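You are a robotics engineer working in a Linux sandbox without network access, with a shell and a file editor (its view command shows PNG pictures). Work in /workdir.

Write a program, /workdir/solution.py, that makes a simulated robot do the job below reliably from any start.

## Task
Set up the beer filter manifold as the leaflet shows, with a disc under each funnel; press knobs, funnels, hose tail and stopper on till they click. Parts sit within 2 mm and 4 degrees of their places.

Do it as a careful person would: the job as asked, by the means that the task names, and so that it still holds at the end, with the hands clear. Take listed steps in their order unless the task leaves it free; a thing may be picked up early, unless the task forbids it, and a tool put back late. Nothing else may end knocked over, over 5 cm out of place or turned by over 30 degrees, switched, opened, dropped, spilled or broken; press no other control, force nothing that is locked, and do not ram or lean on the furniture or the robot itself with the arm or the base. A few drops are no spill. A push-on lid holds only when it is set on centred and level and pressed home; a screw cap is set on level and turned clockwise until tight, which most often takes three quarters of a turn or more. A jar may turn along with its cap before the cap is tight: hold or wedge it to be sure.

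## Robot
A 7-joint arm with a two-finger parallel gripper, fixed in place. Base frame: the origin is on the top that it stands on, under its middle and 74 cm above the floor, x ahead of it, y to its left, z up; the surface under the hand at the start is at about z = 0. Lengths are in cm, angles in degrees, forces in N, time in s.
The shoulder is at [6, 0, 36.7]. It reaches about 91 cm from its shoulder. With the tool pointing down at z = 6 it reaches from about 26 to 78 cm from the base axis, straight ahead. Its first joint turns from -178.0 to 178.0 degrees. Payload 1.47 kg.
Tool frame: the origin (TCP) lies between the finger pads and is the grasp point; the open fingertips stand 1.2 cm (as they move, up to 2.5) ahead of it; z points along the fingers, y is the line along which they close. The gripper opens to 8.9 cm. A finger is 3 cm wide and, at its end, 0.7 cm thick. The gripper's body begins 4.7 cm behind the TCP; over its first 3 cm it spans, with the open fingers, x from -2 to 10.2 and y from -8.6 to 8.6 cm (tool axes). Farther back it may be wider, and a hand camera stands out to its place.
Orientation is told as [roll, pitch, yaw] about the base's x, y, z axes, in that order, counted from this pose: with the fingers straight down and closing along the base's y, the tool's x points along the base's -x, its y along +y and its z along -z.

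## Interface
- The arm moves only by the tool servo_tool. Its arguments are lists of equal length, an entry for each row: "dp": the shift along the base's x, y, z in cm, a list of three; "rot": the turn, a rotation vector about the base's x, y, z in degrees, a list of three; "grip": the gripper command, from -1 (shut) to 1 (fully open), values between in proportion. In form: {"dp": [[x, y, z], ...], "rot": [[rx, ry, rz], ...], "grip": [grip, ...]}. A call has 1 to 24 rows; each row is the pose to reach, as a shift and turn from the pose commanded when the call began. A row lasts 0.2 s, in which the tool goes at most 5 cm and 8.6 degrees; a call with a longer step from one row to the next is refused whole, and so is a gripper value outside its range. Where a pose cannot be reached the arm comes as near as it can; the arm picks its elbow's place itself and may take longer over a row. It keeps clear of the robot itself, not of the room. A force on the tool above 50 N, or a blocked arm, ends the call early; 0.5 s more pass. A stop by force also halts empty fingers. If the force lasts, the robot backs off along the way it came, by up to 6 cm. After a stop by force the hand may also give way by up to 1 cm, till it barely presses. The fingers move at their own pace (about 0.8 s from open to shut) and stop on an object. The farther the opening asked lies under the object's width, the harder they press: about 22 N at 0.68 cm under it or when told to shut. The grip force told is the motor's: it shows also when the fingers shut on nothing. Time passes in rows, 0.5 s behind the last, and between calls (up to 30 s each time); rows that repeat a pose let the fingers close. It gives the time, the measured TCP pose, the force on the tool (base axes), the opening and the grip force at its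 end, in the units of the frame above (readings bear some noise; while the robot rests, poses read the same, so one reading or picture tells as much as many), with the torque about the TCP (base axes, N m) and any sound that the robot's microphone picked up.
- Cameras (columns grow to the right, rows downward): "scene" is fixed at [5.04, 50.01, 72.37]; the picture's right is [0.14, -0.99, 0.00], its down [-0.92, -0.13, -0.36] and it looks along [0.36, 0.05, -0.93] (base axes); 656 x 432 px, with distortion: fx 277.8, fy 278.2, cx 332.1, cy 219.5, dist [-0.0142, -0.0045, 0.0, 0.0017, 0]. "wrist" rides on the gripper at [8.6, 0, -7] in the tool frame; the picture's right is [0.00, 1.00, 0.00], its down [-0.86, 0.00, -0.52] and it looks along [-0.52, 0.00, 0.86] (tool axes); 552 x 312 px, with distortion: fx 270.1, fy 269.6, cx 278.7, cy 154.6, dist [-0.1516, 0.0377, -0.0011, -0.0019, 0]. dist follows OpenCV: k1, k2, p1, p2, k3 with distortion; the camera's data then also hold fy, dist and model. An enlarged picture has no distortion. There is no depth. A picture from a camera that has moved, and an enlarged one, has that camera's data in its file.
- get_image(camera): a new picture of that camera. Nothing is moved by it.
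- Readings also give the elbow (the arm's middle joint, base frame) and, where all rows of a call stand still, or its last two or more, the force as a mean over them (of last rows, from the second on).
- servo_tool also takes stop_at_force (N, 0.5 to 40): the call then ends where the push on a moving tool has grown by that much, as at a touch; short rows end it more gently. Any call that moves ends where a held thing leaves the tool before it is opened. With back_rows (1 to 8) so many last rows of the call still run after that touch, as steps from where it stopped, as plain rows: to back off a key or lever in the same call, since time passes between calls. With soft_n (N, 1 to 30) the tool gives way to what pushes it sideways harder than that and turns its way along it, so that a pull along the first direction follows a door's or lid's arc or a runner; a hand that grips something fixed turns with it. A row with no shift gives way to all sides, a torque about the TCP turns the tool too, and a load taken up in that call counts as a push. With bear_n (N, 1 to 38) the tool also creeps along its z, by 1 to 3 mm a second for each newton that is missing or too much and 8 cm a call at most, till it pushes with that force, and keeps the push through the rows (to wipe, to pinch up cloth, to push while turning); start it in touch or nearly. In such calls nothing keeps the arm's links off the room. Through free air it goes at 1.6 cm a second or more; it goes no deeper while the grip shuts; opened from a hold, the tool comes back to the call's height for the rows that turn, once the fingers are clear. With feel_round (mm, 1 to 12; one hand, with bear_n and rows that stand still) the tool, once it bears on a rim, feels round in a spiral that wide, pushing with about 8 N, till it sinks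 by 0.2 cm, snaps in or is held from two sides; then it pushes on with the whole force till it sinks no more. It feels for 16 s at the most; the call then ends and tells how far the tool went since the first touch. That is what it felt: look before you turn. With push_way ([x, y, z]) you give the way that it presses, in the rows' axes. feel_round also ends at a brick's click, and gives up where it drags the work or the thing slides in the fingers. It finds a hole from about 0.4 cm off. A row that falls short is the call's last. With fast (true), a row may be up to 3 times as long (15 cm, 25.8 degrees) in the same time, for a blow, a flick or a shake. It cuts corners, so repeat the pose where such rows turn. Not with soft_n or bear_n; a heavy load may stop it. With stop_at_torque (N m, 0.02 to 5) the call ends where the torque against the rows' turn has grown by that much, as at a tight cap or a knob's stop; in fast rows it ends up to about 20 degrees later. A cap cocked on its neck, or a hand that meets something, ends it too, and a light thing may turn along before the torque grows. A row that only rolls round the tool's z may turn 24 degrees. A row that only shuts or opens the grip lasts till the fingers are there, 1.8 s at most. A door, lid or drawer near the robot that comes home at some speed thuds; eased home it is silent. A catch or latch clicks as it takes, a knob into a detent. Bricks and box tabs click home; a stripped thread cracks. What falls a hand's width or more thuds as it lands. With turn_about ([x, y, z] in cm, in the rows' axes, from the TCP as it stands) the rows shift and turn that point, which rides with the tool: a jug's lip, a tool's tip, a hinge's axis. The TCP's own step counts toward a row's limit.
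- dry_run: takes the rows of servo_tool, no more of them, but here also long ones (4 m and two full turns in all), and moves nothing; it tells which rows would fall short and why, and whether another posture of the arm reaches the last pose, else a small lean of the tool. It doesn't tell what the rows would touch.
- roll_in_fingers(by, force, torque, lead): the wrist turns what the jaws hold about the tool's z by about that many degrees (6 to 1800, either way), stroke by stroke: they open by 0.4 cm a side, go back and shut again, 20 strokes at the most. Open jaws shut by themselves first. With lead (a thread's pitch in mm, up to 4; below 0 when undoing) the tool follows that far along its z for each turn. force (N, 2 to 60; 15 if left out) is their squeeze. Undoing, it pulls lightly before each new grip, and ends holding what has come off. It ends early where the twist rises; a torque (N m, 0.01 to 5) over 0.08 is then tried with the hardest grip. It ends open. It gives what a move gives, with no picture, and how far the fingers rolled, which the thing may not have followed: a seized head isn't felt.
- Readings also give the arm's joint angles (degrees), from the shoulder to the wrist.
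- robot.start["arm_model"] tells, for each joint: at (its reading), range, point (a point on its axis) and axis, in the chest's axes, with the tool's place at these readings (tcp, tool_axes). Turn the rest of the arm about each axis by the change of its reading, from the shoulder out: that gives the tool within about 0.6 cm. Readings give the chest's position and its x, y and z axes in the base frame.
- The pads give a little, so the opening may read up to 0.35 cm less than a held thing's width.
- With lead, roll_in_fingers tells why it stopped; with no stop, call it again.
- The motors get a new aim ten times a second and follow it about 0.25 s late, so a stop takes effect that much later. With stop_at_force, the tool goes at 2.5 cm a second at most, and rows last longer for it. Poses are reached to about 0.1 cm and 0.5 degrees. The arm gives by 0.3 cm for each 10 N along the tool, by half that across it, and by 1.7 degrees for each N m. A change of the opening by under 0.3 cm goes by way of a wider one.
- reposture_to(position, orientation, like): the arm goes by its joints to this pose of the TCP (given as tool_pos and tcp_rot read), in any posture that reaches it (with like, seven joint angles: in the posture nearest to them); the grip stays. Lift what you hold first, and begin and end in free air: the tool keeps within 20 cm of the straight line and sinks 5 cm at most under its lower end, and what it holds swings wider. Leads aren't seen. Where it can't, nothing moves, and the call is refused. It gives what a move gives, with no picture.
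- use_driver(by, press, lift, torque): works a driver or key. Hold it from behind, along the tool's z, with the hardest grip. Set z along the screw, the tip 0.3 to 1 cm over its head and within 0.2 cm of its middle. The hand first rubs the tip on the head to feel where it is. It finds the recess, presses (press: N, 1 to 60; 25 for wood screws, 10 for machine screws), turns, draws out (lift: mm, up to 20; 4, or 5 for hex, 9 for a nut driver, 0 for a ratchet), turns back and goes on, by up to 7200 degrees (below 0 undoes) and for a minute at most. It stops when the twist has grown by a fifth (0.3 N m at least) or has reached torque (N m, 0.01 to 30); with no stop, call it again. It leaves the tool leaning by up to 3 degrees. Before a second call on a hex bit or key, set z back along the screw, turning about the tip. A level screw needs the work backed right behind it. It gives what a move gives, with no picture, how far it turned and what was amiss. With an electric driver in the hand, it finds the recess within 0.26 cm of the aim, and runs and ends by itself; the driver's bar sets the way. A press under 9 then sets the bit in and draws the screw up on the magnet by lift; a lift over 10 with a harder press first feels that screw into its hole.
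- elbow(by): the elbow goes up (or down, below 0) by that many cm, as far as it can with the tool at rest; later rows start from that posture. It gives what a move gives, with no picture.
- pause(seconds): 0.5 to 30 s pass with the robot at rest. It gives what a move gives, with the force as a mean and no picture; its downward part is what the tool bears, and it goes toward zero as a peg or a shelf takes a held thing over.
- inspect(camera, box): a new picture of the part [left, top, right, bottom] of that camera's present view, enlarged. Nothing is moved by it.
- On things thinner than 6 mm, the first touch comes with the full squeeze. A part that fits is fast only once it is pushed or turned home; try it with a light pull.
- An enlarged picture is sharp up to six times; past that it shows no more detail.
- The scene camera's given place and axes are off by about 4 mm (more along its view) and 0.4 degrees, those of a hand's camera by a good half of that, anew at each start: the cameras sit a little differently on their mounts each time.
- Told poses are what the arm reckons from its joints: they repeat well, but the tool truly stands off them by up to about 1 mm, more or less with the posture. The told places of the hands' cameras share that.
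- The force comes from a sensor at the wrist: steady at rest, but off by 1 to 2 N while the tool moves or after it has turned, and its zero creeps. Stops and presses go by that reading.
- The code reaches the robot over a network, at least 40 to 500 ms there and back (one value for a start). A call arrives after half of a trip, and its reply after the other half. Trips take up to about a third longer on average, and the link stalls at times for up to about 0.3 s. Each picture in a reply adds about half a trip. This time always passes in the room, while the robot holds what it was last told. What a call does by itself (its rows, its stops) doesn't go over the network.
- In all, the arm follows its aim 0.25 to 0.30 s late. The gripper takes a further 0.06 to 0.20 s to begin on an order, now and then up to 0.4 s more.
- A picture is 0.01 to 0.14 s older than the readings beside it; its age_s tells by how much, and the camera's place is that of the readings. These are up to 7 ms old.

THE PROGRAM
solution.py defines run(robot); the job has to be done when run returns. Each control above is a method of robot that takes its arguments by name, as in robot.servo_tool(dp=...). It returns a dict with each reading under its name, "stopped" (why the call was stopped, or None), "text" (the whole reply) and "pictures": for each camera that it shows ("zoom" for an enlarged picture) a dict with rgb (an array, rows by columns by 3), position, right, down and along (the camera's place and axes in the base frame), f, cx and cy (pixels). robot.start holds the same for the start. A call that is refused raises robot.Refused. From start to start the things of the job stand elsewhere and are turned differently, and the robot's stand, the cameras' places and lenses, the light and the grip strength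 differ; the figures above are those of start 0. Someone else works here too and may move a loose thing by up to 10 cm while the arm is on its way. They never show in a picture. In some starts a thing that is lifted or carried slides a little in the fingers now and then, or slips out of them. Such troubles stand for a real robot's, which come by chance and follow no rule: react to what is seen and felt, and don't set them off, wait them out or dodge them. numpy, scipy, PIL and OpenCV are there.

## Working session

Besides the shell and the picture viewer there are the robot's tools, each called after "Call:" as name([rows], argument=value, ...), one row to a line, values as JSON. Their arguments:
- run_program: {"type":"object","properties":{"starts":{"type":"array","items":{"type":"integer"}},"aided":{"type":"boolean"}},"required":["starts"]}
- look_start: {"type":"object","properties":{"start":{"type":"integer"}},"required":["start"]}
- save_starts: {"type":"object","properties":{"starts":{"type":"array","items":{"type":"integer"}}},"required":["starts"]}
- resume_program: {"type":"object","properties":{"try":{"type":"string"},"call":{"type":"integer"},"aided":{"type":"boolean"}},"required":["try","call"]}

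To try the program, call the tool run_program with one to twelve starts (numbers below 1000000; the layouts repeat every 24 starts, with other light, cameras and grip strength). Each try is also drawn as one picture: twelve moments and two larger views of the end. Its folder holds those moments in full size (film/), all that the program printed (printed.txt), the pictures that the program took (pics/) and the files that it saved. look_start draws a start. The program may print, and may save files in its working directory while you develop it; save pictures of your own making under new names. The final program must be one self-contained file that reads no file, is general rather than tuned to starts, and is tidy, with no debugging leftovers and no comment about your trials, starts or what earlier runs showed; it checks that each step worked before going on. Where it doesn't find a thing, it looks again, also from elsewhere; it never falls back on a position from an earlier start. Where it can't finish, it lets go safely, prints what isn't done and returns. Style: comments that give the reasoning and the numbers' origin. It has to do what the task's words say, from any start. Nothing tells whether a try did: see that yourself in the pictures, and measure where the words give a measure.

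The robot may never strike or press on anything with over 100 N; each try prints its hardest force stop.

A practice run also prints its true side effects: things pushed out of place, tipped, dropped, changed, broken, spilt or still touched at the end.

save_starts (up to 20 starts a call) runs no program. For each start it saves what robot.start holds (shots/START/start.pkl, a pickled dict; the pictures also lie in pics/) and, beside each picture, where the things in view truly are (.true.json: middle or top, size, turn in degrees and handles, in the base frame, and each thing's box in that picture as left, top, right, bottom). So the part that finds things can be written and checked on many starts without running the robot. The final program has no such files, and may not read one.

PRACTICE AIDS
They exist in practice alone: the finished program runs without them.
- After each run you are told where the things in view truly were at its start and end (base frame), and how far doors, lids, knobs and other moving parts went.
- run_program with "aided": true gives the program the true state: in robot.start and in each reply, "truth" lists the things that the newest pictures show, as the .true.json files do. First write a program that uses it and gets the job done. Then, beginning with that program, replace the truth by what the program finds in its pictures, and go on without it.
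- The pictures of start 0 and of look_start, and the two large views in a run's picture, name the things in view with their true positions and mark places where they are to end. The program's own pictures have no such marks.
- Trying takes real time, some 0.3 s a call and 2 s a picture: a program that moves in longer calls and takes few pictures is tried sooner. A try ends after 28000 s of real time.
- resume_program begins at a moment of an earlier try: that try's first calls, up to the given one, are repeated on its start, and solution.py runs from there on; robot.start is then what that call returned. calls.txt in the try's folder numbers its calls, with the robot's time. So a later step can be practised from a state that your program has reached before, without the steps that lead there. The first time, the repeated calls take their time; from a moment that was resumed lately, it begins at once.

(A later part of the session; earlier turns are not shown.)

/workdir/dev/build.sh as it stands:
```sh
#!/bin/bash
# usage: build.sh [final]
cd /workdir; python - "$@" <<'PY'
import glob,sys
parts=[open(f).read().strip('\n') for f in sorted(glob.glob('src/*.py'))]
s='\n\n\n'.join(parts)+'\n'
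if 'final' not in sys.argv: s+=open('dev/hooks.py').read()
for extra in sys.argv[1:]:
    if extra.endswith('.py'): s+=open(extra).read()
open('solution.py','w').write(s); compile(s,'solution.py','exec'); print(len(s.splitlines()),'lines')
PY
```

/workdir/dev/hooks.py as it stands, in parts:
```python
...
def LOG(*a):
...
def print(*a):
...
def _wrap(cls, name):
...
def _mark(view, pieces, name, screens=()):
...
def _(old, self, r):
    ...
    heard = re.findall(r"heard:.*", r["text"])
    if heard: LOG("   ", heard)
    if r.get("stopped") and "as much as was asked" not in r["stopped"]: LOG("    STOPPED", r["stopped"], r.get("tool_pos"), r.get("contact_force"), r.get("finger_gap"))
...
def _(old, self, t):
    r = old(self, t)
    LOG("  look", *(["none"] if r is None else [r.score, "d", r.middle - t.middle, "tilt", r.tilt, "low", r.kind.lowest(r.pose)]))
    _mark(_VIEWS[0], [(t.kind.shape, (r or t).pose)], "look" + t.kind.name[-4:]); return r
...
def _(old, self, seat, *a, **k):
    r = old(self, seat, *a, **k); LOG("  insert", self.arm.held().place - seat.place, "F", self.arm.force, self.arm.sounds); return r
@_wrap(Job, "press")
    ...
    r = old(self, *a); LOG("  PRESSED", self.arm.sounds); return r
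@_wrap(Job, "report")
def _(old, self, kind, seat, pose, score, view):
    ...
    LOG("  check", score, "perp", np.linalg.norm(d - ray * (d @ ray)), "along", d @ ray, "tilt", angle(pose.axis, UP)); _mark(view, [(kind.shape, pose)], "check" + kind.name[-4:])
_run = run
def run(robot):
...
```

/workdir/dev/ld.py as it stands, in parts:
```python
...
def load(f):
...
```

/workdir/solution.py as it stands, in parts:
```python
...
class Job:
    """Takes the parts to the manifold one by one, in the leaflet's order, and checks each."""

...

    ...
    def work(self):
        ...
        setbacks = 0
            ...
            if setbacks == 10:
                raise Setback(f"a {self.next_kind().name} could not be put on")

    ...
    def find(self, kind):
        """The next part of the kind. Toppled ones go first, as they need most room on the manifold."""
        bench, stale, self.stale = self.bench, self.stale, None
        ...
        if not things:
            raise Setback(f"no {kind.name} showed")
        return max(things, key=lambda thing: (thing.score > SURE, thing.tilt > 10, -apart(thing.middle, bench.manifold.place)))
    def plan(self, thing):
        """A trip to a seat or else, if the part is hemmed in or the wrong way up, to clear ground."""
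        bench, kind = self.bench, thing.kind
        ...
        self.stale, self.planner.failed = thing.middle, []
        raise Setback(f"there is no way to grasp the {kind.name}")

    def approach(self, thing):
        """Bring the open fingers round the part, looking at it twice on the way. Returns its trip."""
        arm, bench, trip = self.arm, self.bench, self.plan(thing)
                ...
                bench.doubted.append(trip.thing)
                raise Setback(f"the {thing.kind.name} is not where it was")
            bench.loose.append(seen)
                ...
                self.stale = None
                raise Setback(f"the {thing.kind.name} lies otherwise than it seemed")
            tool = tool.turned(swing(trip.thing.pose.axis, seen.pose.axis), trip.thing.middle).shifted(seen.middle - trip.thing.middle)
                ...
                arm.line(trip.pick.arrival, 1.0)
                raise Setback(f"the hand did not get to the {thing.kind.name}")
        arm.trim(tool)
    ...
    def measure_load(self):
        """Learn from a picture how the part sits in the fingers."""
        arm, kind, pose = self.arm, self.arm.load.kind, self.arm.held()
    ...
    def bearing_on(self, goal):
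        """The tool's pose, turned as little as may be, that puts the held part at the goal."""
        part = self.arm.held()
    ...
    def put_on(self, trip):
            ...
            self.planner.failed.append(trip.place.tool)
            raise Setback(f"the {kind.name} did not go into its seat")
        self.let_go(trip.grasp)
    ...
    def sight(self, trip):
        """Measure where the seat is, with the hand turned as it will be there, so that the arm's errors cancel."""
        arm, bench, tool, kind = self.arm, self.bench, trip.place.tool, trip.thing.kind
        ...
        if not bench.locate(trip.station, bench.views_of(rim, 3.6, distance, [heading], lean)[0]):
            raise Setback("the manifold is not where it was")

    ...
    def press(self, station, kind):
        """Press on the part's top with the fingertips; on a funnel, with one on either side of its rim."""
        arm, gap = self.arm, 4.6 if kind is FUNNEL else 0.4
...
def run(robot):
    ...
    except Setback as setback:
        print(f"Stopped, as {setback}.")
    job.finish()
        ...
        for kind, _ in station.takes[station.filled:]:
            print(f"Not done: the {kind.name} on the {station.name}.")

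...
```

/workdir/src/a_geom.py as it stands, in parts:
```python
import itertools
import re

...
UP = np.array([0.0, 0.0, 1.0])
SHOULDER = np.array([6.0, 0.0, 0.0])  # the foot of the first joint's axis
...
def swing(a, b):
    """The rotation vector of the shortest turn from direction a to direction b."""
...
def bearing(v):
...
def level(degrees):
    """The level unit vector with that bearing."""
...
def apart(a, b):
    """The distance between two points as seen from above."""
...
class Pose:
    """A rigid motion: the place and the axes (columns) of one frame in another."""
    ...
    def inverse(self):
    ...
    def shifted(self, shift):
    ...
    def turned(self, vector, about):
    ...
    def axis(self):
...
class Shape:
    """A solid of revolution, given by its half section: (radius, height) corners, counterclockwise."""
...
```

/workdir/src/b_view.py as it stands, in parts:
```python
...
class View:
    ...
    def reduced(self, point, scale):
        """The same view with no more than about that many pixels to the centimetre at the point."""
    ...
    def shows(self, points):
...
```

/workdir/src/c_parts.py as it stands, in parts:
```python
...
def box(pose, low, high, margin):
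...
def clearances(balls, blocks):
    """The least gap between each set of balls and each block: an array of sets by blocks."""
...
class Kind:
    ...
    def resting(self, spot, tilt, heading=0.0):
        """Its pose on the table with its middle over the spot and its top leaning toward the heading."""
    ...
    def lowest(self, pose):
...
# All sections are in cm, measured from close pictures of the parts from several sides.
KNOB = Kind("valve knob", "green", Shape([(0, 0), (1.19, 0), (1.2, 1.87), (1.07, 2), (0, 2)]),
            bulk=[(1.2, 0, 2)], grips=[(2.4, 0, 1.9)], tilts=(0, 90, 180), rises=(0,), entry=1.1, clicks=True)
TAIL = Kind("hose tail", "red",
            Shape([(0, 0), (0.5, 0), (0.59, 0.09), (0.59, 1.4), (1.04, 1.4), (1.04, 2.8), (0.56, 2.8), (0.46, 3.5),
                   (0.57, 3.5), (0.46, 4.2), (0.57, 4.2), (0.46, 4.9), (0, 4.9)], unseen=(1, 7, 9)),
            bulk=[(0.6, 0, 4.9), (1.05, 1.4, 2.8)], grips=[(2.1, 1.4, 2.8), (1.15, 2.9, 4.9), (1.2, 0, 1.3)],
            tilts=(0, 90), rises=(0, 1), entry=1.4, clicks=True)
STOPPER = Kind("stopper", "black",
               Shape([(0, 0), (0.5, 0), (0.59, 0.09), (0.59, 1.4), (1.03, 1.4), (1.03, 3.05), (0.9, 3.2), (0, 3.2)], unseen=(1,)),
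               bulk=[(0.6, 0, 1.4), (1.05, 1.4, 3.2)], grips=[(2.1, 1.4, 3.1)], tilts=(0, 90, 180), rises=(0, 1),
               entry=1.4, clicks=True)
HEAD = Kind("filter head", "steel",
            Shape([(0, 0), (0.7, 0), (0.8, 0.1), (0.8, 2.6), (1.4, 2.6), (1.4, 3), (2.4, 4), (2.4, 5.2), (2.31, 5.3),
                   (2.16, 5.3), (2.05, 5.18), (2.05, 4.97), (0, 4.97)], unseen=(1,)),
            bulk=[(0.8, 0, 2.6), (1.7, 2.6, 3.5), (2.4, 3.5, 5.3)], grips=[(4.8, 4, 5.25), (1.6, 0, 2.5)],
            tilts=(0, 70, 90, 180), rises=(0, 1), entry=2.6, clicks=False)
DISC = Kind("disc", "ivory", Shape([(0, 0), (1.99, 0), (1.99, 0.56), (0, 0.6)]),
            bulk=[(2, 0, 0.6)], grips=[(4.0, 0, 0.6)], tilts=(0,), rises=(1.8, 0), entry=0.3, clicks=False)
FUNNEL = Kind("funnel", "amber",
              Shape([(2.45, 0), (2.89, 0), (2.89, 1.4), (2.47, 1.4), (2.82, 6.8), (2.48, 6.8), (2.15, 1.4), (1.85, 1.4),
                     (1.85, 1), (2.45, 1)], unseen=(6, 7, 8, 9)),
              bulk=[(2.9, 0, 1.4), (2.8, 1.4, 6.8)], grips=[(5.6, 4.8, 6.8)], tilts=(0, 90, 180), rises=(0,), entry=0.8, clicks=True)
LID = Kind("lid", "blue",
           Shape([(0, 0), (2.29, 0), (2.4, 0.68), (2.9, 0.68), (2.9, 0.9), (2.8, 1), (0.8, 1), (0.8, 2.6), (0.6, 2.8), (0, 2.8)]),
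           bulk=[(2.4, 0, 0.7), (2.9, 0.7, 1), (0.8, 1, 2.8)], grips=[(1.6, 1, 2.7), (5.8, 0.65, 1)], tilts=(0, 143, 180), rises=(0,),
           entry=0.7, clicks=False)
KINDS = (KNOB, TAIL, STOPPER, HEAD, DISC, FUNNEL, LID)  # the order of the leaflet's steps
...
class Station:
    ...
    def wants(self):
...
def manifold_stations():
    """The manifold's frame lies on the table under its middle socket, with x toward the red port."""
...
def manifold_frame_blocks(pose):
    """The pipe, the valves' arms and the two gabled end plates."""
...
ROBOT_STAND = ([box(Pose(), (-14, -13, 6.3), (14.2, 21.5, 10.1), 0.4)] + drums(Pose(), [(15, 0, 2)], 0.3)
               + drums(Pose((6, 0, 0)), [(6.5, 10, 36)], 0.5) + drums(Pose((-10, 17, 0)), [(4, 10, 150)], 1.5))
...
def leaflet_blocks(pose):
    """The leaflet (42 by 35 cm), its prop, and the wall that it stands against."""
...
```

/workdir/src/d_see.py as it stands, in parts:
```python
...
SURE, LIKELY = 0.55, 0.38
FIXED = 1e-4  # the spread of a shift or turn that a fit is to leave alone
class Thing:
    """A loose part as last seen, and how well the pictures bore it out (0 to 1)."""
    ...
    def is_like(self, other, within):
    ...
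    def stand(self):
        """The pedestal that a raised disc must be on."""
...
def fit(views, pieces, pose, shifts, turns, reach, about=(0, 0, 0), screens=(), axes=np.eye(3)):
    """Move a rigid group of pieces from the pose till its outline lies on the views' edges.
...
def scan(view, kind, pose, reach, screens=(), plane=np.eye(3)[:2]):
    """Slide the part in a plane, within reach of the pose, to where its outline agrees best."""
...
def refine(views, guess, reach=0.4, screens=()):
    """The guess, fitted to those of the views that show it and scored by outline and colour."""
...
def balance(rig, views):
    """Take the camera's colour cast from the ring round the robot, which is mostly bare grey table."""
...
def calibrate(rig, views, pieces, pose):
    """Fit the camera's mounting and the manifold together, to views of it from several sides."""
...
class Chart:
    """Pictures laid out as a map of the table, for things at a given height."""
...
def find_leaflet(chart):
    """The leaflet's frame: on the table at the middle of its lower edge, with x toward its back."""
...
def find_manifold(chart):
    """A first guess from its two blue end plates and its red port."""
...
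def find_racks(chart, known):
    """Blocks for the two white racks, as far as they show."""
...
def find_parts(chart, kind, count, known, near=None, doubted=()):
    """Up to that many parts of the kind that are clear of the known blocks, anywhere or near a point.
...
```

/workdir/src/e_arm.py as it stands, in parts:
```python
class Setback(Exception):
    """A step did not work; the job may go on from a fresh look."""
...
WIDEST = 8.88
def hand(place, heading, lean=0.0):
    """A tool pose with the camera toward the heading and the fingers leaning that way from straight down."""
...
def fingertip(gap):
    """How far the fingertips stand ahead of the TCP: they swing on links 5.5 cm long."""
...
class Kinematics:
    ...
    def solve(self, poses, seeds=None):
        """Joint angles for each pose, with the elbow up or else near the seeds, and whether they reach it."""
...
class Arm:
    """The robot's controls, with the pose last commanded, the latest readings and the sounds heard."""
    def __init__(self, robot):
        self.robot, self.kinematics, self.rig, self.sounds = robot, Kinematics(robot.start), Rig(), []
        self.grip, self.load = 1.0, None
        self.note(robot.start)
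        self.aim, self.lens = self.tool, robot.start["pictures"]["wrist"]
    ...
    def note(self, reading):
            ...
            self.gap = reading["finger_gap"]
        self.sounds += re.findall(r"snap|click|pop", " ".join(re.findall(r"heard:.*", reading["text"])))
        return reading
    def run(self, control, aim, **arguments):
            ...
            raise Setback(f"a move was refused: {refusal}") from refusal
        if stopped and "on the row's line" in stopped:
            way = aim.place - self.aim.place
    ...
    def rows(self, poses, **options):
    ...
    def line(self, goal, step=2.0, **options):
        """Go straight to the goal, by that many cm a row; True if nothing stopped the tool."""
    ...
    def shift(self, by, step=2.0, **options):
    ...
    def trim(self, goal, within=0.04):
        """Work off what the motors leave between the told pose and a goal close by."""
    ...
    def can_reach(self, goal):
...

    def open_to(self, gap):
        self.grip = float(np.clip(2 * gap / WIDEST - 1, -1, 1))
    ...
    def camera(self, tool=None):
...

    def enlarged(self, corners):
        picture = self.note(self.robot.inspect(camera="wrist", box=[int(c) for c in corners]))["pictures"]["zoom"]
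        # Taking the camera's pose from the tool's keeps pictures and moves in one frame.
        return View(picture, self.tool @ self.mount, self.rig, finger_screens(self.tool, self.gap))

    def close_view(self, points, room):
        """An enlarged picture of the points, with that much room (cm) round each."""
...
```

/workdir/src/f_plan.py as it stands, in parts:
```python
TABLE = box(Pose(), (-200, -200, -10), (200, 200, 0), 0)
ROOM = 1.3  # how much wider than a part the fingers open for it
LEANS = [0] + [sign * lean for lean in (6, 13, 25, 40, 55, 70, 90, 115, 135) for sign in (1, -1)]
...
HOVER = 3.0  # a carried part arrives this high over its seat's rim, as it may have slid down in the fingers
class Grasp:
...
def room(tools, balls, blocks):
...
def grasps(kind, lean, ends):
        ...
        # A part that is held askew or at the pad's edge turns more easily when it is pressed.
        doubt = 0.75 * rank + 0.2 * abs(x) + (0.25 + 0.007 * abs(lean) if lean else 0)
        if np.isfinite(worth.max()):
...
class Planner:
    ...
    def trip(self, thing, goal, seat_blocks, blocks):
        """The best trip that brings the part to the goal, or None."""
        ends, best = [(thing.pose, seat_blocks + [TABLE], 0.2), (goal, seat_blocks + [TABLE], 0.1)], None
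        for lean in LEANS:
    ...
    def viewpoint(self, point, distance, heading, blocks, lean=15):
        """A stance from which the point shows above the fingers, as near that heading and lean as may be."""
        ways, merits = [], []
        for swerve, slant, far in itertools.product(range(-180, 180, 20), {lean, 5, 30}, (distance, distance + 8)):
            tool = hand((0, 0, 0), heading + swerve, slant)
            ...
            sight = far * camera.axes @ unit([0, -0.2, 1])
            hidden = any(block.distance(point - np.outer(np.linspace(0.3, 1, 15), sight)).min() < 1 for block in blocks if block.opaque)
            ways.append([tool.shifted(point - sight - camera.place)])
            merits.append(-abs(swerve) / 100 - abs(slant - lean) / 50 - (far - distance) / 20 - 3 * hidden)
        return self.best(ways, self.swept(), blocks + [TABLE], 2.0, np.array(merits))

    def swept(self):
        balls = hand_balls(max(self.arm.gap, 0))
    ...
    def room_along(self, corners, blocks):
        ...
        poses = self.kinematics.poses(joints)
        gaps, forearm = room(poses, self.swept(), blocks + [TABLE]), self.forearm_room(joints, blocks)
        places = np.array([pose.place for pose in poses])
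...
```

View /workdir/dev/s.png

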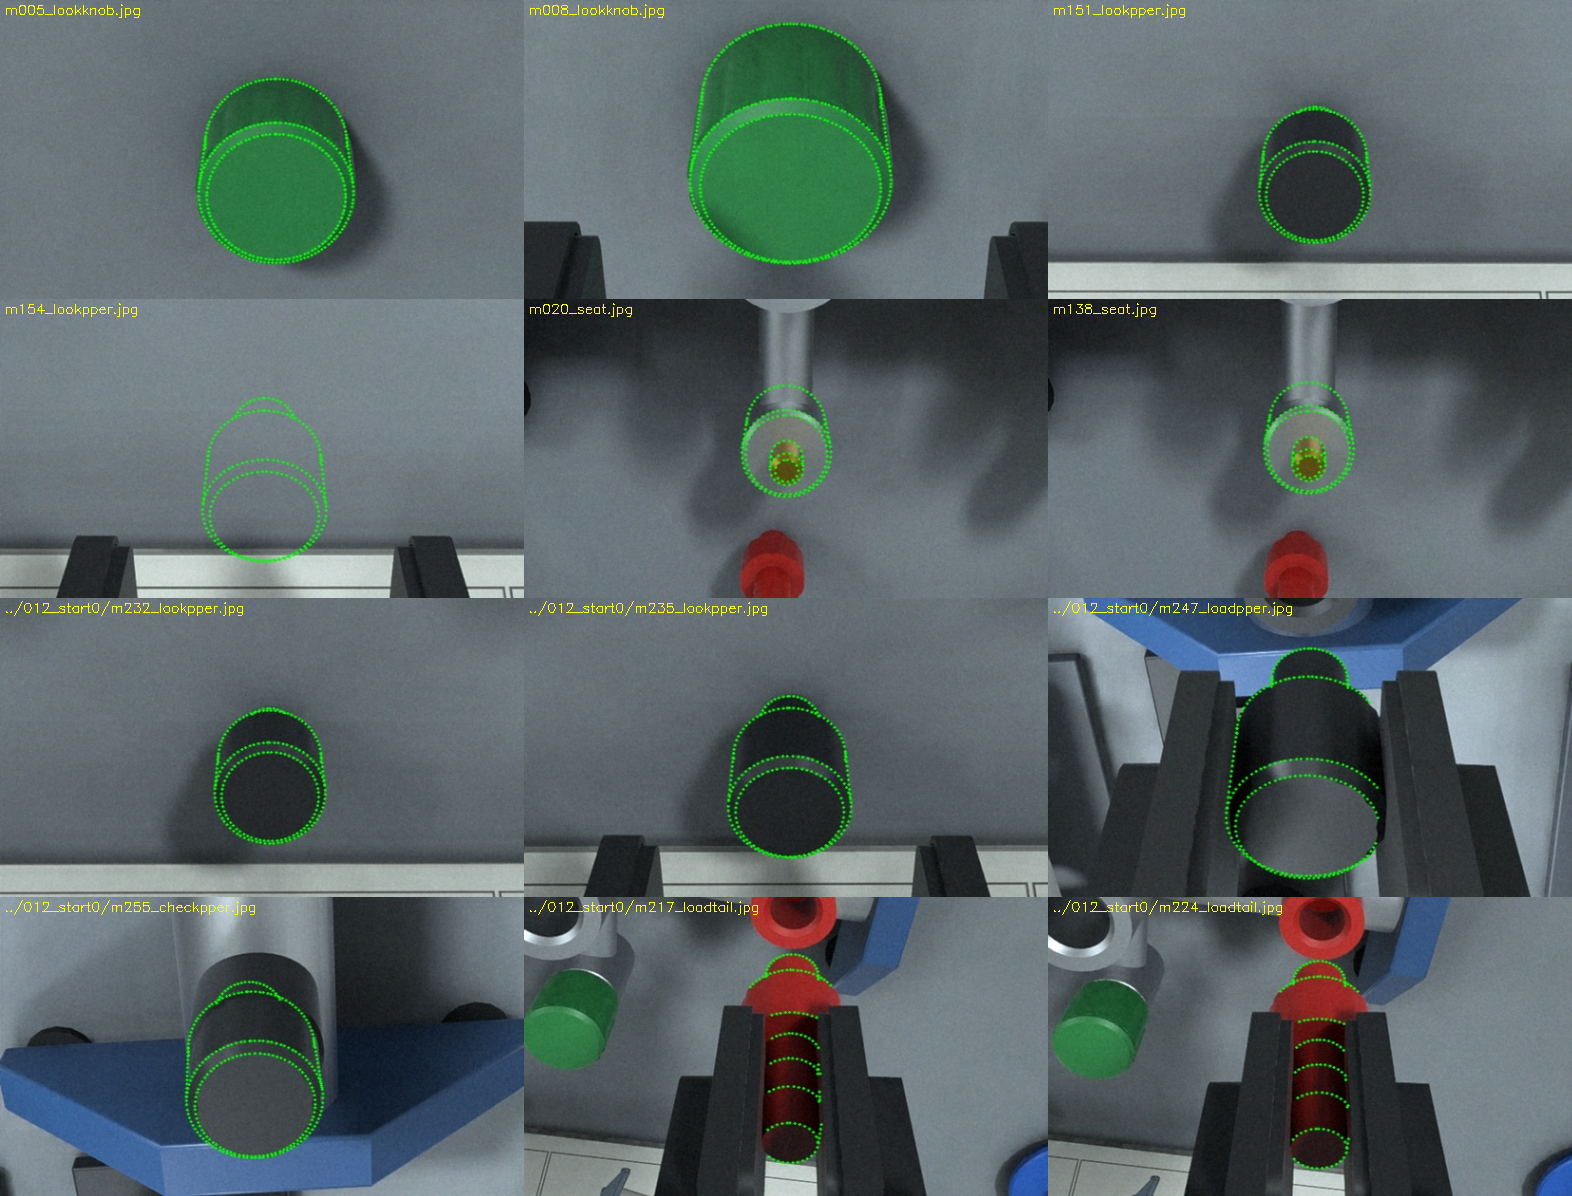

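```bash
cd /workdir && cat > src/g_bench.py <<'EOF'
UNEXPLORED = box(Pose(), (-200, -200, 0), (200, 200, 31), 0)  # nothing on the table is taller than the leaflet


class Bench:
    """What is known of the table and the things on it, and the looks that keep it up to date."""

    def __init__(self, arm, planner):
        self.arm, self.planner, self.stations, self.manifold = arm, planner, manifold_stations(), None
        self.fixtures, self.loose, self.doubted, self.spread = [UNEXPLORED], [], [], None

    def blocks(self, *but):
        blocks = ROBOT_STAND + self.fixtures + [block for thing in self.loose if thing not in but for block in thing.blocks()]
        if self.manifold is not None:
            blocks += manifold_frame_blocks(self.manifold)
            blocks += [block for station in self.stations if station not in but for block in station.blocks(self.manifold)]
        return blocks

    def pieces(self):
        return [piece for station in self.stations for piece in station.pieces(Pose())]

    def missing(self, kind):
        """How many parts of the kind are neither on the manifold nor known to be on the table."""
        wanted = sum(taken is kind for station in self.stations for taken, _ in station.takes[station.filled:])
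        return wanted - sum(thing.kind is kind for thing in self.loose)

    def go(self, pose, joints=None):
        self.planner.travel(pose, self.arm.kinematics.solve([pose])[0][0] if joints is None else joints, self.blocks())

    def views_of(self, point, span, distance, headings, lean=15):
        """Pictures of the point and that much (cm) round it, from as near those headings as may be."""
        views = []
        for heading in headings:
            stance = self.planner.viewpoint(point, distance, heading, self.blocks(), lean)
            if stance is None:
                raise Setback("there is nowhere to look from")
            self.go(stance.arrival, stance.joints)
            views.append(self.arm.close_view(point, span))
        return views

    def sweep(self):
        """Pictures of all the table within reach, from an arc round the robot."""
        views, size = [], np.tile(self.arm.lens["rgb"].shape[1::-1], 2)
        for i, heading in enumerate(np.arange(-108, 109, 18) * (1 if self.arm.joints[0] < 0 else -1)):
            # The picture's wide side lies along the reach. Its inner half needs only every other stop.
            self.go(hand(SHOULDER + 40 * level(heading) + 45 * UP, heading + 90, 18))
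            views += [self.arm.enlarged(size * [left, 0.045, left + 0.507, 0.552]) for left in (0.428, 0.138)[:2 - i % 2]]
        return views

    def survey(self):
        """Find everything afresh."""
        chart = Chart(self.sweep())
        balance(self.arm.rig, chart.views)
        leaflet = find_leaflet(chart)
        manifold, score = fit(chart.views, self.pieces(), find_manifold(chart), (1, 1, FIXED), (FIXED, FIXED, 2), 0.8)
        if leaflet is None or score < LIKELY:
            raise Setback("the leaflet or the manifold did not show")
        if self.spread is None:
            manifold = calibrate(self.arm.rig, chart.views, self.pieces(), manifold)
        self.manifold, self.fixtures, self.loose = manifold, leaflet_blocks(leaflet), []
        self.fixtures += find_racks(chart, self.blocks())
        self.add_parts(chart)
        if self.spread is None:
            # Close views from all sides tell the camera's mounting, which the fine work rests on.
            middle, outward = manifold.place + 8 * UP, bearing(manifold.place - SHOULDER)
            views = self.views_of(middle, 7, 16, outward + np.array([0, 90, -90, 180]), lean=0)
            views += self.views_of(middle, 9, 18, outward + np.array([90, -90]), lean=30)
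            self.manifold = calibrate(self.arm.rig, views + chart.views, self.pieces(), manifold)
            bearings = [outward] + [bearing(thing.middle - SHOULDER) for thing in self.loose]
            self.spread = min(bearings) - 5, max(bearings) + 5

    def add_parts(self, chart, near=None):
        # Those that are easiest to tell come first, and rule out their places for the others.
        for kind in (FUNNEL, LID, DISC, KNOB, TAIL, HEAD, STOPPER):
            if self.missing(kind) > 0:
                for thing in find_parts(chart, kind, self.missing(kind), self.blocks(), near, self.doubted):
                    self.loose.append(grounded(thing, thing.middle + 40 * UP, 0.6))
                    self.fixtures += self.loose[-1].stand()

    def look_round(self, point):
        """Bring the loose parts near the point up to date."""
        spot = np.array([point[0], point[1], 2.0])
        views = self.views_of(spot, 15, 38, bearing(spot - SHOULDER) + np.array([70, 0, -70]))
        screens = [(block, block.pose) for block in self.blocks() if block.opaque]
        for thing in [thing for thing in self.loose if apart(thing.middle, spot) < 12]:
            seen = refine(views, thing, 0.5, screens)
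            if seen.score < SURE or not seen.is_like(thing, 0.7):
                self.loose.remove(thing)
        self.add_parts(Chart(views), spot)

    def close_look(self, thing):
        """The part as it shows from here, or None if it isn't where it was."""
        view = self.arm.close_view(thing.middle, thing.kind.shape.bound + 1.2)
        guesses = [thing, scan(view.reduced(thing.middle, 12), thing.kind, thing.pose, 1.5)]
        seen = max((refine([view], guess) for guess in guesses), key=lambda other: other.score)
        return grounded(seen, view.camera.place, 0.35) if seen.score > LIKELY else None

    def locate(self, station, view):
        """Correct the manifold's place by what the view shows of the station; False if it isn't there."""
        held, about = [(self.arm.load.kind.shape, self.arm.held())], station.seat(Pose()).place
        pose, score = max((fit([view], station.pieces(Pose()), self.manifold, (0.5, 0.5, FIXED), [FIXED] * 3, reach, about, held)
                           for reach in (0.3, 0.9)), key=lambda pair: pair[1])
        if score > LIKELY:
            self.manifold = pose
        return score > LIKELY

    def seated(self, station, layer, view):
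        """Does the view show the station's part of that layer in its seat? Also returns the part as it shows."""
        kind, seat = station.takes[layer][0], station.seat(self.manifold, layer)
        below = station.pieces(self.manifold)[:layer + 1]
        (flat, score), free = (fit([view], [(kind.shape, Pose())], seat, *spreads, 0.3, kind.shape.middle, below)
                               for spreads in (((0.5, 0.5, FIXED), [FIXED] * 3), ([0.5] * 3, [5] * 3)))
        # A part that is tilted or too high matches clearly better when the fit may tilt and lift it.
        return score > max(LIKELY, 0.75 * free[1]) and apart(flat.place, seat.place) < 0.2, Thing(kind, *free)

    def clear_ground(self, near, *but):
        """The spot within easy reach that has most room round it. Lying between the parts, it is on the table."""
        spots = np.array([SHOULDER + r * level(a) for r in range(38, 58, 4) for a in np.arange(*self.spread, 4.0)])
        gaps = room([Pose(spot) for spot in spots], np.array([[0, 0, z, 0] for z in (1, 8, 16)], float), self.blocks(*but))
        return spots[np.argmax(np.minimum(gaps, 13) - 0.02 * np.linalg.norm(spots - near, axis=1))]
EOF
cat > src/h_job.py <<'EOF'
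TOUCH = 4.0  # N: the force reading is off by up to 2 while the tool moves
PUSH = 9.0  # N: clicks take up to 8, and the pads begin to slip at 13
PRESS = 18.0  # N: with the fingertips on top of a part
PATIENCE = 10  # steps in a row that may bring no part onto the manifold


class Job:
    """Takes the parts to the manifold one by one, in the leaflet's order, and checks each."""

    def __init__(self, robot):
        self.arm = Arm(robot)
        self.planner = Planner(self.arm)
        self.bench = Bench(self.arm, self.planner)
        # What needs a fresh look after a setback: a spot on the table, a station, or everything.
        self.stale, self.unsure, self.lost = None, None, True

    def next_kind(self):
        return next((kind for kind in KINDS if any(station.wants() is kind for station in self.bench.stations)), None)

    def work(self):
        self.arm.line(Pose([*self.arm.tool.place[:2], 42], self.arm.tool.axes), 4)
        most, idle = 0, 0
        while self.next_kind():
            if idle == PATIENCE:
                raise Setback(f"a {self.next_kind().name} could not be put on")
            try:
                self.step(self.next_kind())
            except Setback as setback:
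                print(f"Looking again, as {setback}.")
                if isinstance(setback, Dropped):
                    self.stale = self.arm.tool.place
                    self.arm.shift(5 * UP, 1.0)
            done = sum(station.filled for station in self.bench.stations)
            most, idle = (done, 0) if done > most else (most, idle + 1)

    def step(self, kind):
        """Go on from wherever the last step ended, till one more part is on or is set down within better reach."""
        if self.arm.load:
            self.set_down(self.arm.load.kind.resting(self.bench.clear_ground(self.arm.tool.place), 0))
        elif self.unsure and not self.lost:
            station, self.unsure = self.unsure, None
            self.check(station, self.station_view(station, station.filled))
        else:
            trip = self.approach(self.find(kind))
            self.take(trip)
            self.put_on(trip) if trip.station else self.set_down(trip.goal)
        if self.next_kind() is None:
            self.review()

    def find(self, kind):
        """The next part of the kind. Toppled ones go first, as they need most room on the manifold."""
        bench, stale, self.stale = self.bench, self.stale, None
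        if stale is not None and not self.lost:
            bench.look_round(stale)
        if self.lost or not any(thing.kind is kind for thing in bench.loose):
            bench.survey()
            self.lost = False
        things = [thing for thing in bench.loose if thing.kind is kind]
        if not things:
            raise Setback(f"no {kind.name} showed")
        return max(things, key=lambda thing: (thing.score > SURE, thing.tilt > 4, -apart(thing.middle, bench.manifold.place)))

    def plan(self, thing):
        """A trip to a seat or else, if the part is hemmed in or the wrong way up, to clear ground."""
        bench, kind = self.bench, thing.kind
        stations = sorted((station for station in bench.stations if station.wants() is kind),
                          key=lambda station: apart(station.seat(bench.manifold).place, thing.middle) > 3)
        # The fingertips that hold a disc land on the head's rim, so they need only take it into the recess.
        for short, station in itertools.product([kind.entry] if kind is DISC else [0, kind.entry / 2], stations):
            goal = station.seat(bench.manifold).shifted(short * UP)
            trip = self.planner.trip(thing, goal, station.blocks(bench.manifold), bench.blocks(thing, station))
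            if trip:
                trip.station = station
                return trip
        spot = bench.clear_ground(thing.middle, thing)
        for tilt, swerve in itertools.product([tilt for tilt in kind.tilts if tilt < thing.tilt + 15], (0, 70, -70)):
            trip = self.planner.trip(thing, kind.resting(spot, tilt, bearing(SHOULDER - spot) + swerve), [], bench.blocks(thing))
            if trip:
                return trip
        bench.loose.remove(thing)
        bench.doubted.append(thing)
        self.stale = thing.middle
        raise Setback(f"there is no way to grasp the {kind.name}")

    def approach(self, thing):
        """Bring the open fingers round the part, looking at it twice on the way. Returns its trip."""
        trip = self.plan(thing)
        self.arm.open_to(trip.grasp.width + ROOM)
        self.bench.go(trip.pick.arrival, trip.pick.joints)
        try:
            for distance in (4.0, 0.0):
                self.close_in(trip, distance)
        except Setback:
            self.arm.line(trip.pick.arrival, 1.0)
            raise
        self.arm.trim(trip.pick.tool)
        return trip

    def close_in(self, trip, distance):
        """Correct the trip by a close look, and go on till the hand is that far from the grasp."""
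        arm, bench, thing = self.arm, self.bench, trip.thing
        seen = bench.close_look(thing)
        bench.loose.remove(thing)
        if seen is None:
            bench.doubted.append(thing)
            self.stale = thing.middle
            raise Setback(f"the {thing.kind.name} is not where it was")
        bench.loose.append(seen)
        if not seen.is_like(thing, 0.8):
            raise Setback(f"the {thing.kind.name} lies otherwise than it seemed")
        tool = trip.pick.tool.turned(swing(thing.pose.axis, seen.pose.axis), thing.middle).shifted(seen.middle - thing.middle)
        trip.thing, trip.pick.tool = seen, tool
        if not arm.can_reach(tool) or not arm.line(backed(tool, distance), 0.4, stop_at_force=TOUCH):
            self.planner.failed.append(tool)
            self.stale = thing.middle
            raise Setback(f"the hand did not get to the {thing.kind.name}")

    def take(self, trip):
        self.arm.open_to(0)
        if abs(self.arm.gap - trip.grasp.width) > 0.4:
            self.planner.failed.append(trip.pick.tool)
            self.stale = trip.thing.middle
            self.let_go(trip.grasp.width + 1)
            raise Setback(f"the fingers did not close on the {trip.thing.kind.name}")
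        self.bench.loose.remove(trip.thing)
        self.arm.load = trip.grasp
        # Straight up, as it may stand in a rack.
        self.arm.shift(6 * UP, 0.5)

    def let_go(self, width):
        self.arm.load = None
        self.arm.open_to(width + ROOM)
        self.arm.line(backed(self.arm.aim, 7), 1.0)

    def measure_load(self):
        """Learn from a picture how the part sits in the fingers."""
        arm, kind, pose = self.arm, self.arm.load.kind, self.arm.held()
        view = arm.close_view(kind.middle(pose), kind.shape.bound + 0.8)
        axes, sight = arm.tool.axes, view.camera.axes

        def fitted(guess):
            # Between flat pads it can only slide along them and turn about the line on which they close.
            return fit([view], [(kind.shape, Pose())], guess, (0.5, 0.1, 0.5), (1, 10, 1), 0.3, kind.shape.middle, axes=axes)

        fits = [fitted(pose)]
        if fits[0][1] < SURE + 0.15:
            coarse = view.reduced(pose.place, 14)
            guesses = [scan(coarse, kind, pose.turned(tilt * axes[:, 1], arm.tool.place).shifted(far * sight[:, 2]), 1.3, plane=sight.T[:2])
                       for tilt in range(-24, 25, 8) for far in (0, 0.7)]
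            fits += [fitted(guess.pose) for guess in sorted(guesses, key=lambda guess: -guess.score)[:4]]
        best, score = max(fits, key=lambda pair: pair[1])
        if score > LIKELY:
            arm.load.tool = best.inverse() @ arm.tool

    def tool_for(self, goal):
        """The tool's pose, turned as little as may be, that puts the held part at the goal."""
        part = self.arm.held()
        return self.arm.tool.turned(swing(part.axis, goal.axis), part.place).shifted(goal.place - part.place)

    def set_down(self, goal):
        """Lower the held part onto the table till it touches."""
        arm, bench, grasp = self.arm, self.bench, self.arm.load
        self.measure_load()
        stances = (self.planner.stance(goal.shifted(up * UP), grasp, bench.blocks(), False) for up in (0, 0.5, 1.5))
        stance = next(filter(None, stances), None)
        if stance is None:
            raise Setback(f"there is no way to set the {grasp.kind.name} down")
        bench.go(stance.arrival, stance.joints)
        if arm.line(stance.tool.shifted(1.5 * UP), 0.4, stop_at_force=TOUCH):
            arm.shift(-3.5 * UP, 0.15, stop_at_force=TOUCH)
        bench.loose.append(Thing(grasp.kind, arm.held(), 1.0))
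        self.let_go(grasp.width)

    def put_on(self, trip):
        arm, bench, station, kind = self.arm, self.bench, trip.station, trip.thing.kind
        for _ in range(3):
            self.sight(trip)
            seat = station.seat(bench.manifold)
            bench.go(trip.place.arrival.shifted((seat.place - trip.goal.place) * [1, 1, 0]), trip.place.joints)
            self.unsure = station
            self.measure_load()
            if self.insert(seat):
                self.let_go(trip.grasp.width)
                self.stale = seat.place
                self.check(station, arm.close_view(kind.middle(seat), kind.shape.bound + 0.8))
                return
            arm.shift(UP * (seat.place[2] + kind.entry + HOVER - arm.held().place[2]), 0.5)
            self.unsure = None
        self.planner.failed.append(trip.place.tool)
        raise Setback(f"the {kind.name} did not go into its seat")

    def sight(self, trip):
        """Measure where the seat is, with the hand turned as it will be there, so that the arm's errors cancel."""
        bench, tool = self.bench, trip.place.tool
        heading = bearing(tool.axes[:, 1]) + 90
        lean = max(np.degrees(np.arctan2(tool.axis @ level(heading), -tool.axis[2])), -15)
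        rim = trip.station.seat(bench.manifold).place + trip.thing.kind.entry * UP
        distance = np.linalg.norm(self.arm.camera(tool).place - trip.goal.place) + HOVER
        if not any(bench.locate(trip.station, bench.views_of(rim, 3.2, distance, [heading + swerve], lean)[0]) for swerve in (0, 90)):
            self.lost = True
            raise Setback("the manifold is not where it was")

    def insert(self, seat):
        """Lower the held part into its seat and push it home. False if it stays on the rim."""
        arm, kind = self.arm, self.arm.load.kind
        gate = self.tool_for(seat.shifted(UP * (kind.entry + 0.35)))
        if not arm.can_reach(self.tool_for(seat)) or not arm.line(gate, 0.4, stop_at_force=TOUCH):
            return False
        arm.trim(gate)
        arm.sounds.clear()

        def push():
            # The arm gives by 0.3 cm under the push, so it aims a little more than that too deep.
            arm.shift(UP * (seat.place[2] - 0.45 - arm.held().place[2]), 0.15, stop_at_force=TOUCH if kind is DISC else PUSH)
            return arm.has_clicked() or arm.held().place[2] - seat.place[2] < max(kind.entry - 0.45, 0.25)

        if push():
            return True
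        # The chamfers catch only about 0.12 cm, which is no more than the arm's own error at times.
        arm.feel_round(TOUCH if kind is DISC else 7.0)
        return push()

    def station_view(self, station, layer, swerve=0):
        kind, seat = station.takes[layer][0], station.seat(self.bench.manifold, layer)
        heading = bearing(self.arm.tool.axes[:, 1]) + 90 + swerve
        return self.bench.views_of(kind.middle(seat), kind.shape.bound + 0.8, 18 + kind.shape.height / 2, [heading], 5)[0]

    def check(self, station, view):
        """Count the station's next part as on if the view shows it seated and, where it must, it has clicked."""
        bench, kind = self.bench, station.wants()
        is_seated, seen = bench.seated(station, station.filled, view)
        is_there = seen.score > LIKELY and apart(seen.pose.place, station.seat(bench.manifold).place) < 0.4
        bench.loose = [thing for thing in bench.loose if not (thing.kind is kind and thing.is_like(seen, 1.5))]
        if is_there and (not self.arm.has_clicked() if kind.clicks else not is_seated):
            self.press(station)
            is_seated, seen = bench.seated(station, station.filled, self.station_view(station, station.filled))
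        if not (is_there and self.arm.has_clicked() if kind.clicks else is_seated):
            bench.loose += [seen] if seen.score > SURE else []
            raise Setback(f"the {kind.name} is not home")
        station.filled += 1
        self.stale = self.unsure = None
        self.arm.sounds.clear()

    def press(self, station):
        """Press on the part's top with the fingertips; on a funnel, with one on either side of its rim."""
        arm, kind = self.arm, station.wants()
        gap = 4.6 if kind is FUNNEL else 0.4
        tips = Grasp(kind, hand(UP * (kind.shape.height + fingertip(gap)), 0), gap)
        stance = self.planner.stance(station.seat(self.bench.manifold), tips, self.bench.blocks(station), False)
        if stance:
            arm.open_to(gap)
            self.bench.go(stance.arrival, stance.joints)
            arm.line(stance.tool.shifted(-UP), 0.15, stop_at_force=PRESS if kind.clicks else TOUCH)
            arm.shift(5 * UP, 1.0)

    def review(self):
        """Look once more at the lids, the only parts that are still loose."""
        for station in [station for station in self.bench.stations if station.takes[-1][0] is LID]:
            layer = station.filled - 1
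            if not any(self.bench.seated(station, layer, self.station_view(station, layer, swerve))[0] for swerve in (0, 90)):
                station.filled, self.unsure, self.stale = layer, station, station.seat(self.bench.manifold, layer).place

    def finish(self):
        """Put down whatever is held, and leave the hand open and well above the work."""
        with contextlib.suppress(Setback):
            if self.arm.load:
                self.step(self.arm.load.kind)
        with contextlib.suppress(Setback):
            self.arm.shift(8 * UP, 1.0, stop_at_force=TOUCH)
            if not self.arm.load:
                self.arm.open_to(WIDEST)


def run(robot):
    job = Job(robot)
    try:
        job.work()
    except Setback as setback:
        print(f"Stopped, as {setback}.")
    job.finish()
    for station in job.bench.stations:
        for kind, _ in station.takes[station.filled:]:
            print(f"Not done: the {kind.name} on the {station.name}.")
EOF
python - <<'EOF'
p='/workdir/src/a_geom.py'; s=open(p).read()
s=s.replace("import itertools\n","import contextlib\nimport itertools\n"); open(p,'w').write(s)
p='/workdir/src/e_arm.py'; s=open(p).read()
s=s.replace('''    def open_to(self, gap):''','''    def feel_round(self, force):
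        """Bear down with that force and feel, in a spiral 4 mm wide, for the way in."""
        self.rows([self.aim] * 3, bear_n=force, feel_round=4, push_way=[0, 0, -1])

    def has_clicked(self):
        """Was the last sound that of a part going home, and not that of one coming off?"""
        return self.sounds[-1:] == ["snap"]

    def open_to(self, gap):''')
s=s.replace('''r"snap|click|pop"''','''r"snap|pop"''')
s=s.replace('''    def enlarged(self, corners):
''','''    def enlarged(self, corners):
        if not self.is_still:
            self.run("pause", self.aim, seconds=0.5)
''')
s=s.replace('''        self.grip, self.load = 1.0, None
''','''        self.grip, self.load, self.is_still = 1.0, None, True
''')
s=s.replace('''        if stopped and "on the row's line" in stopped:''','''        self.is_still = control != "reposture_to"  # the arm is still settling when that call returns
        if stopped and "on the row's line" in stopped:''')
open(p,'w').write(s)
p='/workdir/src/f_plan.py'; s=open(p).read()
s=s.replace("doubt = 0.75 * rank","doubt = 1.2 * rank")
s=s.replace('''ends, best = [(thing.pose, seat_blocks + [TABLE], 0.2), (goal, seat_blocks + [TABLE], 0.1)], None''','''ends, best = [(thing.pose, [TABLE], 0.2), (goal, seat_blocks + [TABLE], 0.1)], None
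        if apart(thing.middle, goal.place) < 3:
            ends.append((thing.pose, seat_blocks + [TABLE], 0.02))''')
s=s.replace('''            hidden = any(block.distance(point - np.outer(np.linspace(0.3, 1, 15), sight)).min() < 1 for block in blocks if block.opaque)
            ways.append([tool.shifted(point - sight - camera.place)])
            merits.append(-abs(swerve) / 100 - abs(slant - lean) / 50 - (far - distance) / 20 - 3 * hidden)
        return self.best(ways, self.swept(), blocks + [TABLE], 2.0, np.array(merits))''','''            ways.append([tool.shifted(point - sight - camera.place)])
            merits.append(-abs(swerve) / 100 - abs(slant - lean) / 50 - (far - distance) / 20)
            lines.append(np.c_[point - np.outer(np.linspace(0.3, 1, 15), sight), np.ones(15)])
        hidden = clearances(np.array(lines), blocks).min(1) < 0
        return self.best(ways, self.swept(), blocks + [TABLE], 2.0, np.array(merits) - 3 * hidden)''')
s=s.replace("        ways, merits = [], []\n","        ways, merits, lines = [], [], []\n")
s=s.replace("room(poses, self.swept(), blocks + [TABLE]), self.forearm_room","room(poses, self.swept(), blocks + [CLUTTER]), self.forearm_room")
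s=s.replace('''ROOM = 1.3''','''CLUTTER = box(Pose(), (-200, -200, -10), (200, 200, 5), 0)  # ways keep above this, in case a part has been moved
ROOM = 1.3''')
open(p,'w').write(s)
p='/workdir/src/c_parts.py'; s=open(p).read()
s=s.replace("Shape([(0, 0), (1.19, 0), (1.2, 1.87), (1.07, 2), (0, 2)])","Shape([(0, 0), (1.2, 0), (1.21, 1.87), (1.08, 2), (0, 2)])")
open(p,'w').write(s)
p='/workdir/dev/hooks.py'; s=open(p).read()
a=s.index('@_wrap(Job, "report")'); b=s.index('_run = run')
s=s[:a]+'''@_wrap(Bench, "seated")
def _(old, self, st, layer, view):
    ok, t = old(self, st, layer, view); kind, seat = t.kind, st.seat(self.manifold, layer); below = st.pieces(self.manifold)[:layer + 1]
    flat, sc = fit([view], [(kind.shape, Pose())], seat, (0.5, 0.5, FIXED), [FIXED] * 3, 0.3, kind.shape.middle, below)
    d = t.middle - kind.middle(seat); ray = kind.middle(seat) - view.camera.place
    LOG("  check", kind.name, ok, "flat", sc, (flat.place - seat.place)[:2], "free", t.score, "along%", 100 * (d @ ray) / (ray @ ray), "tilt", t.tilt); _mark(view, [(kind.shape, t.pose)], "check" + kind.name[-4:], below)
    return ok, t
@_wrap(Arm, "feel_round")
def _(old, self, f):
    a = self.held().place; old(self, f); LOG("  FEEL", (self.held().place - a) @ self.tool.axes)
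@_wrap(Arm, "run")
def _(old, self, control, *a, **k):
    t = self.tool; r = old(self, control, *a, **k)
    if control == "pause" and np.linalg.norm(t.place - self.tool.place) > 0.08: LOG("    settled", self.tool.place - t.place)
    return r
_grounded = grounded
def grounded(thing, eye, within):
    r = _grounded(thing, eye, within); ray = thing.middle - eye; _S["along"] = 100 * ((thing.middle - r.middle) @ ray) / (ray @ ray); return r
'''+s[b:]
s=s.replace('''"low", r.kind.lowest(r.pose)]))''','''"low", r.kind.lowest(r.pose), "along%", _S["along"]]))''')
s=s.replace('''LOG("  insert", self.arm.held().place - seat.place, "F", self.arm.force, self.arm.sounds)''','''LOG("  insert", r, (self.arm.held().place - seat.place) @ self.arm.tool.axes, "F", self.arm.force @ self.arm.tool.axes, self.arm.sounds)''')
s=s.replace('''    if heard: LOG("   ", heard)''','''    if heard and heard != ["heard: snap"]: LOG("   ", heard)''')
open(p,'w').write(s)
EOF
dev/build.sh
```

```text
1685 lines
```

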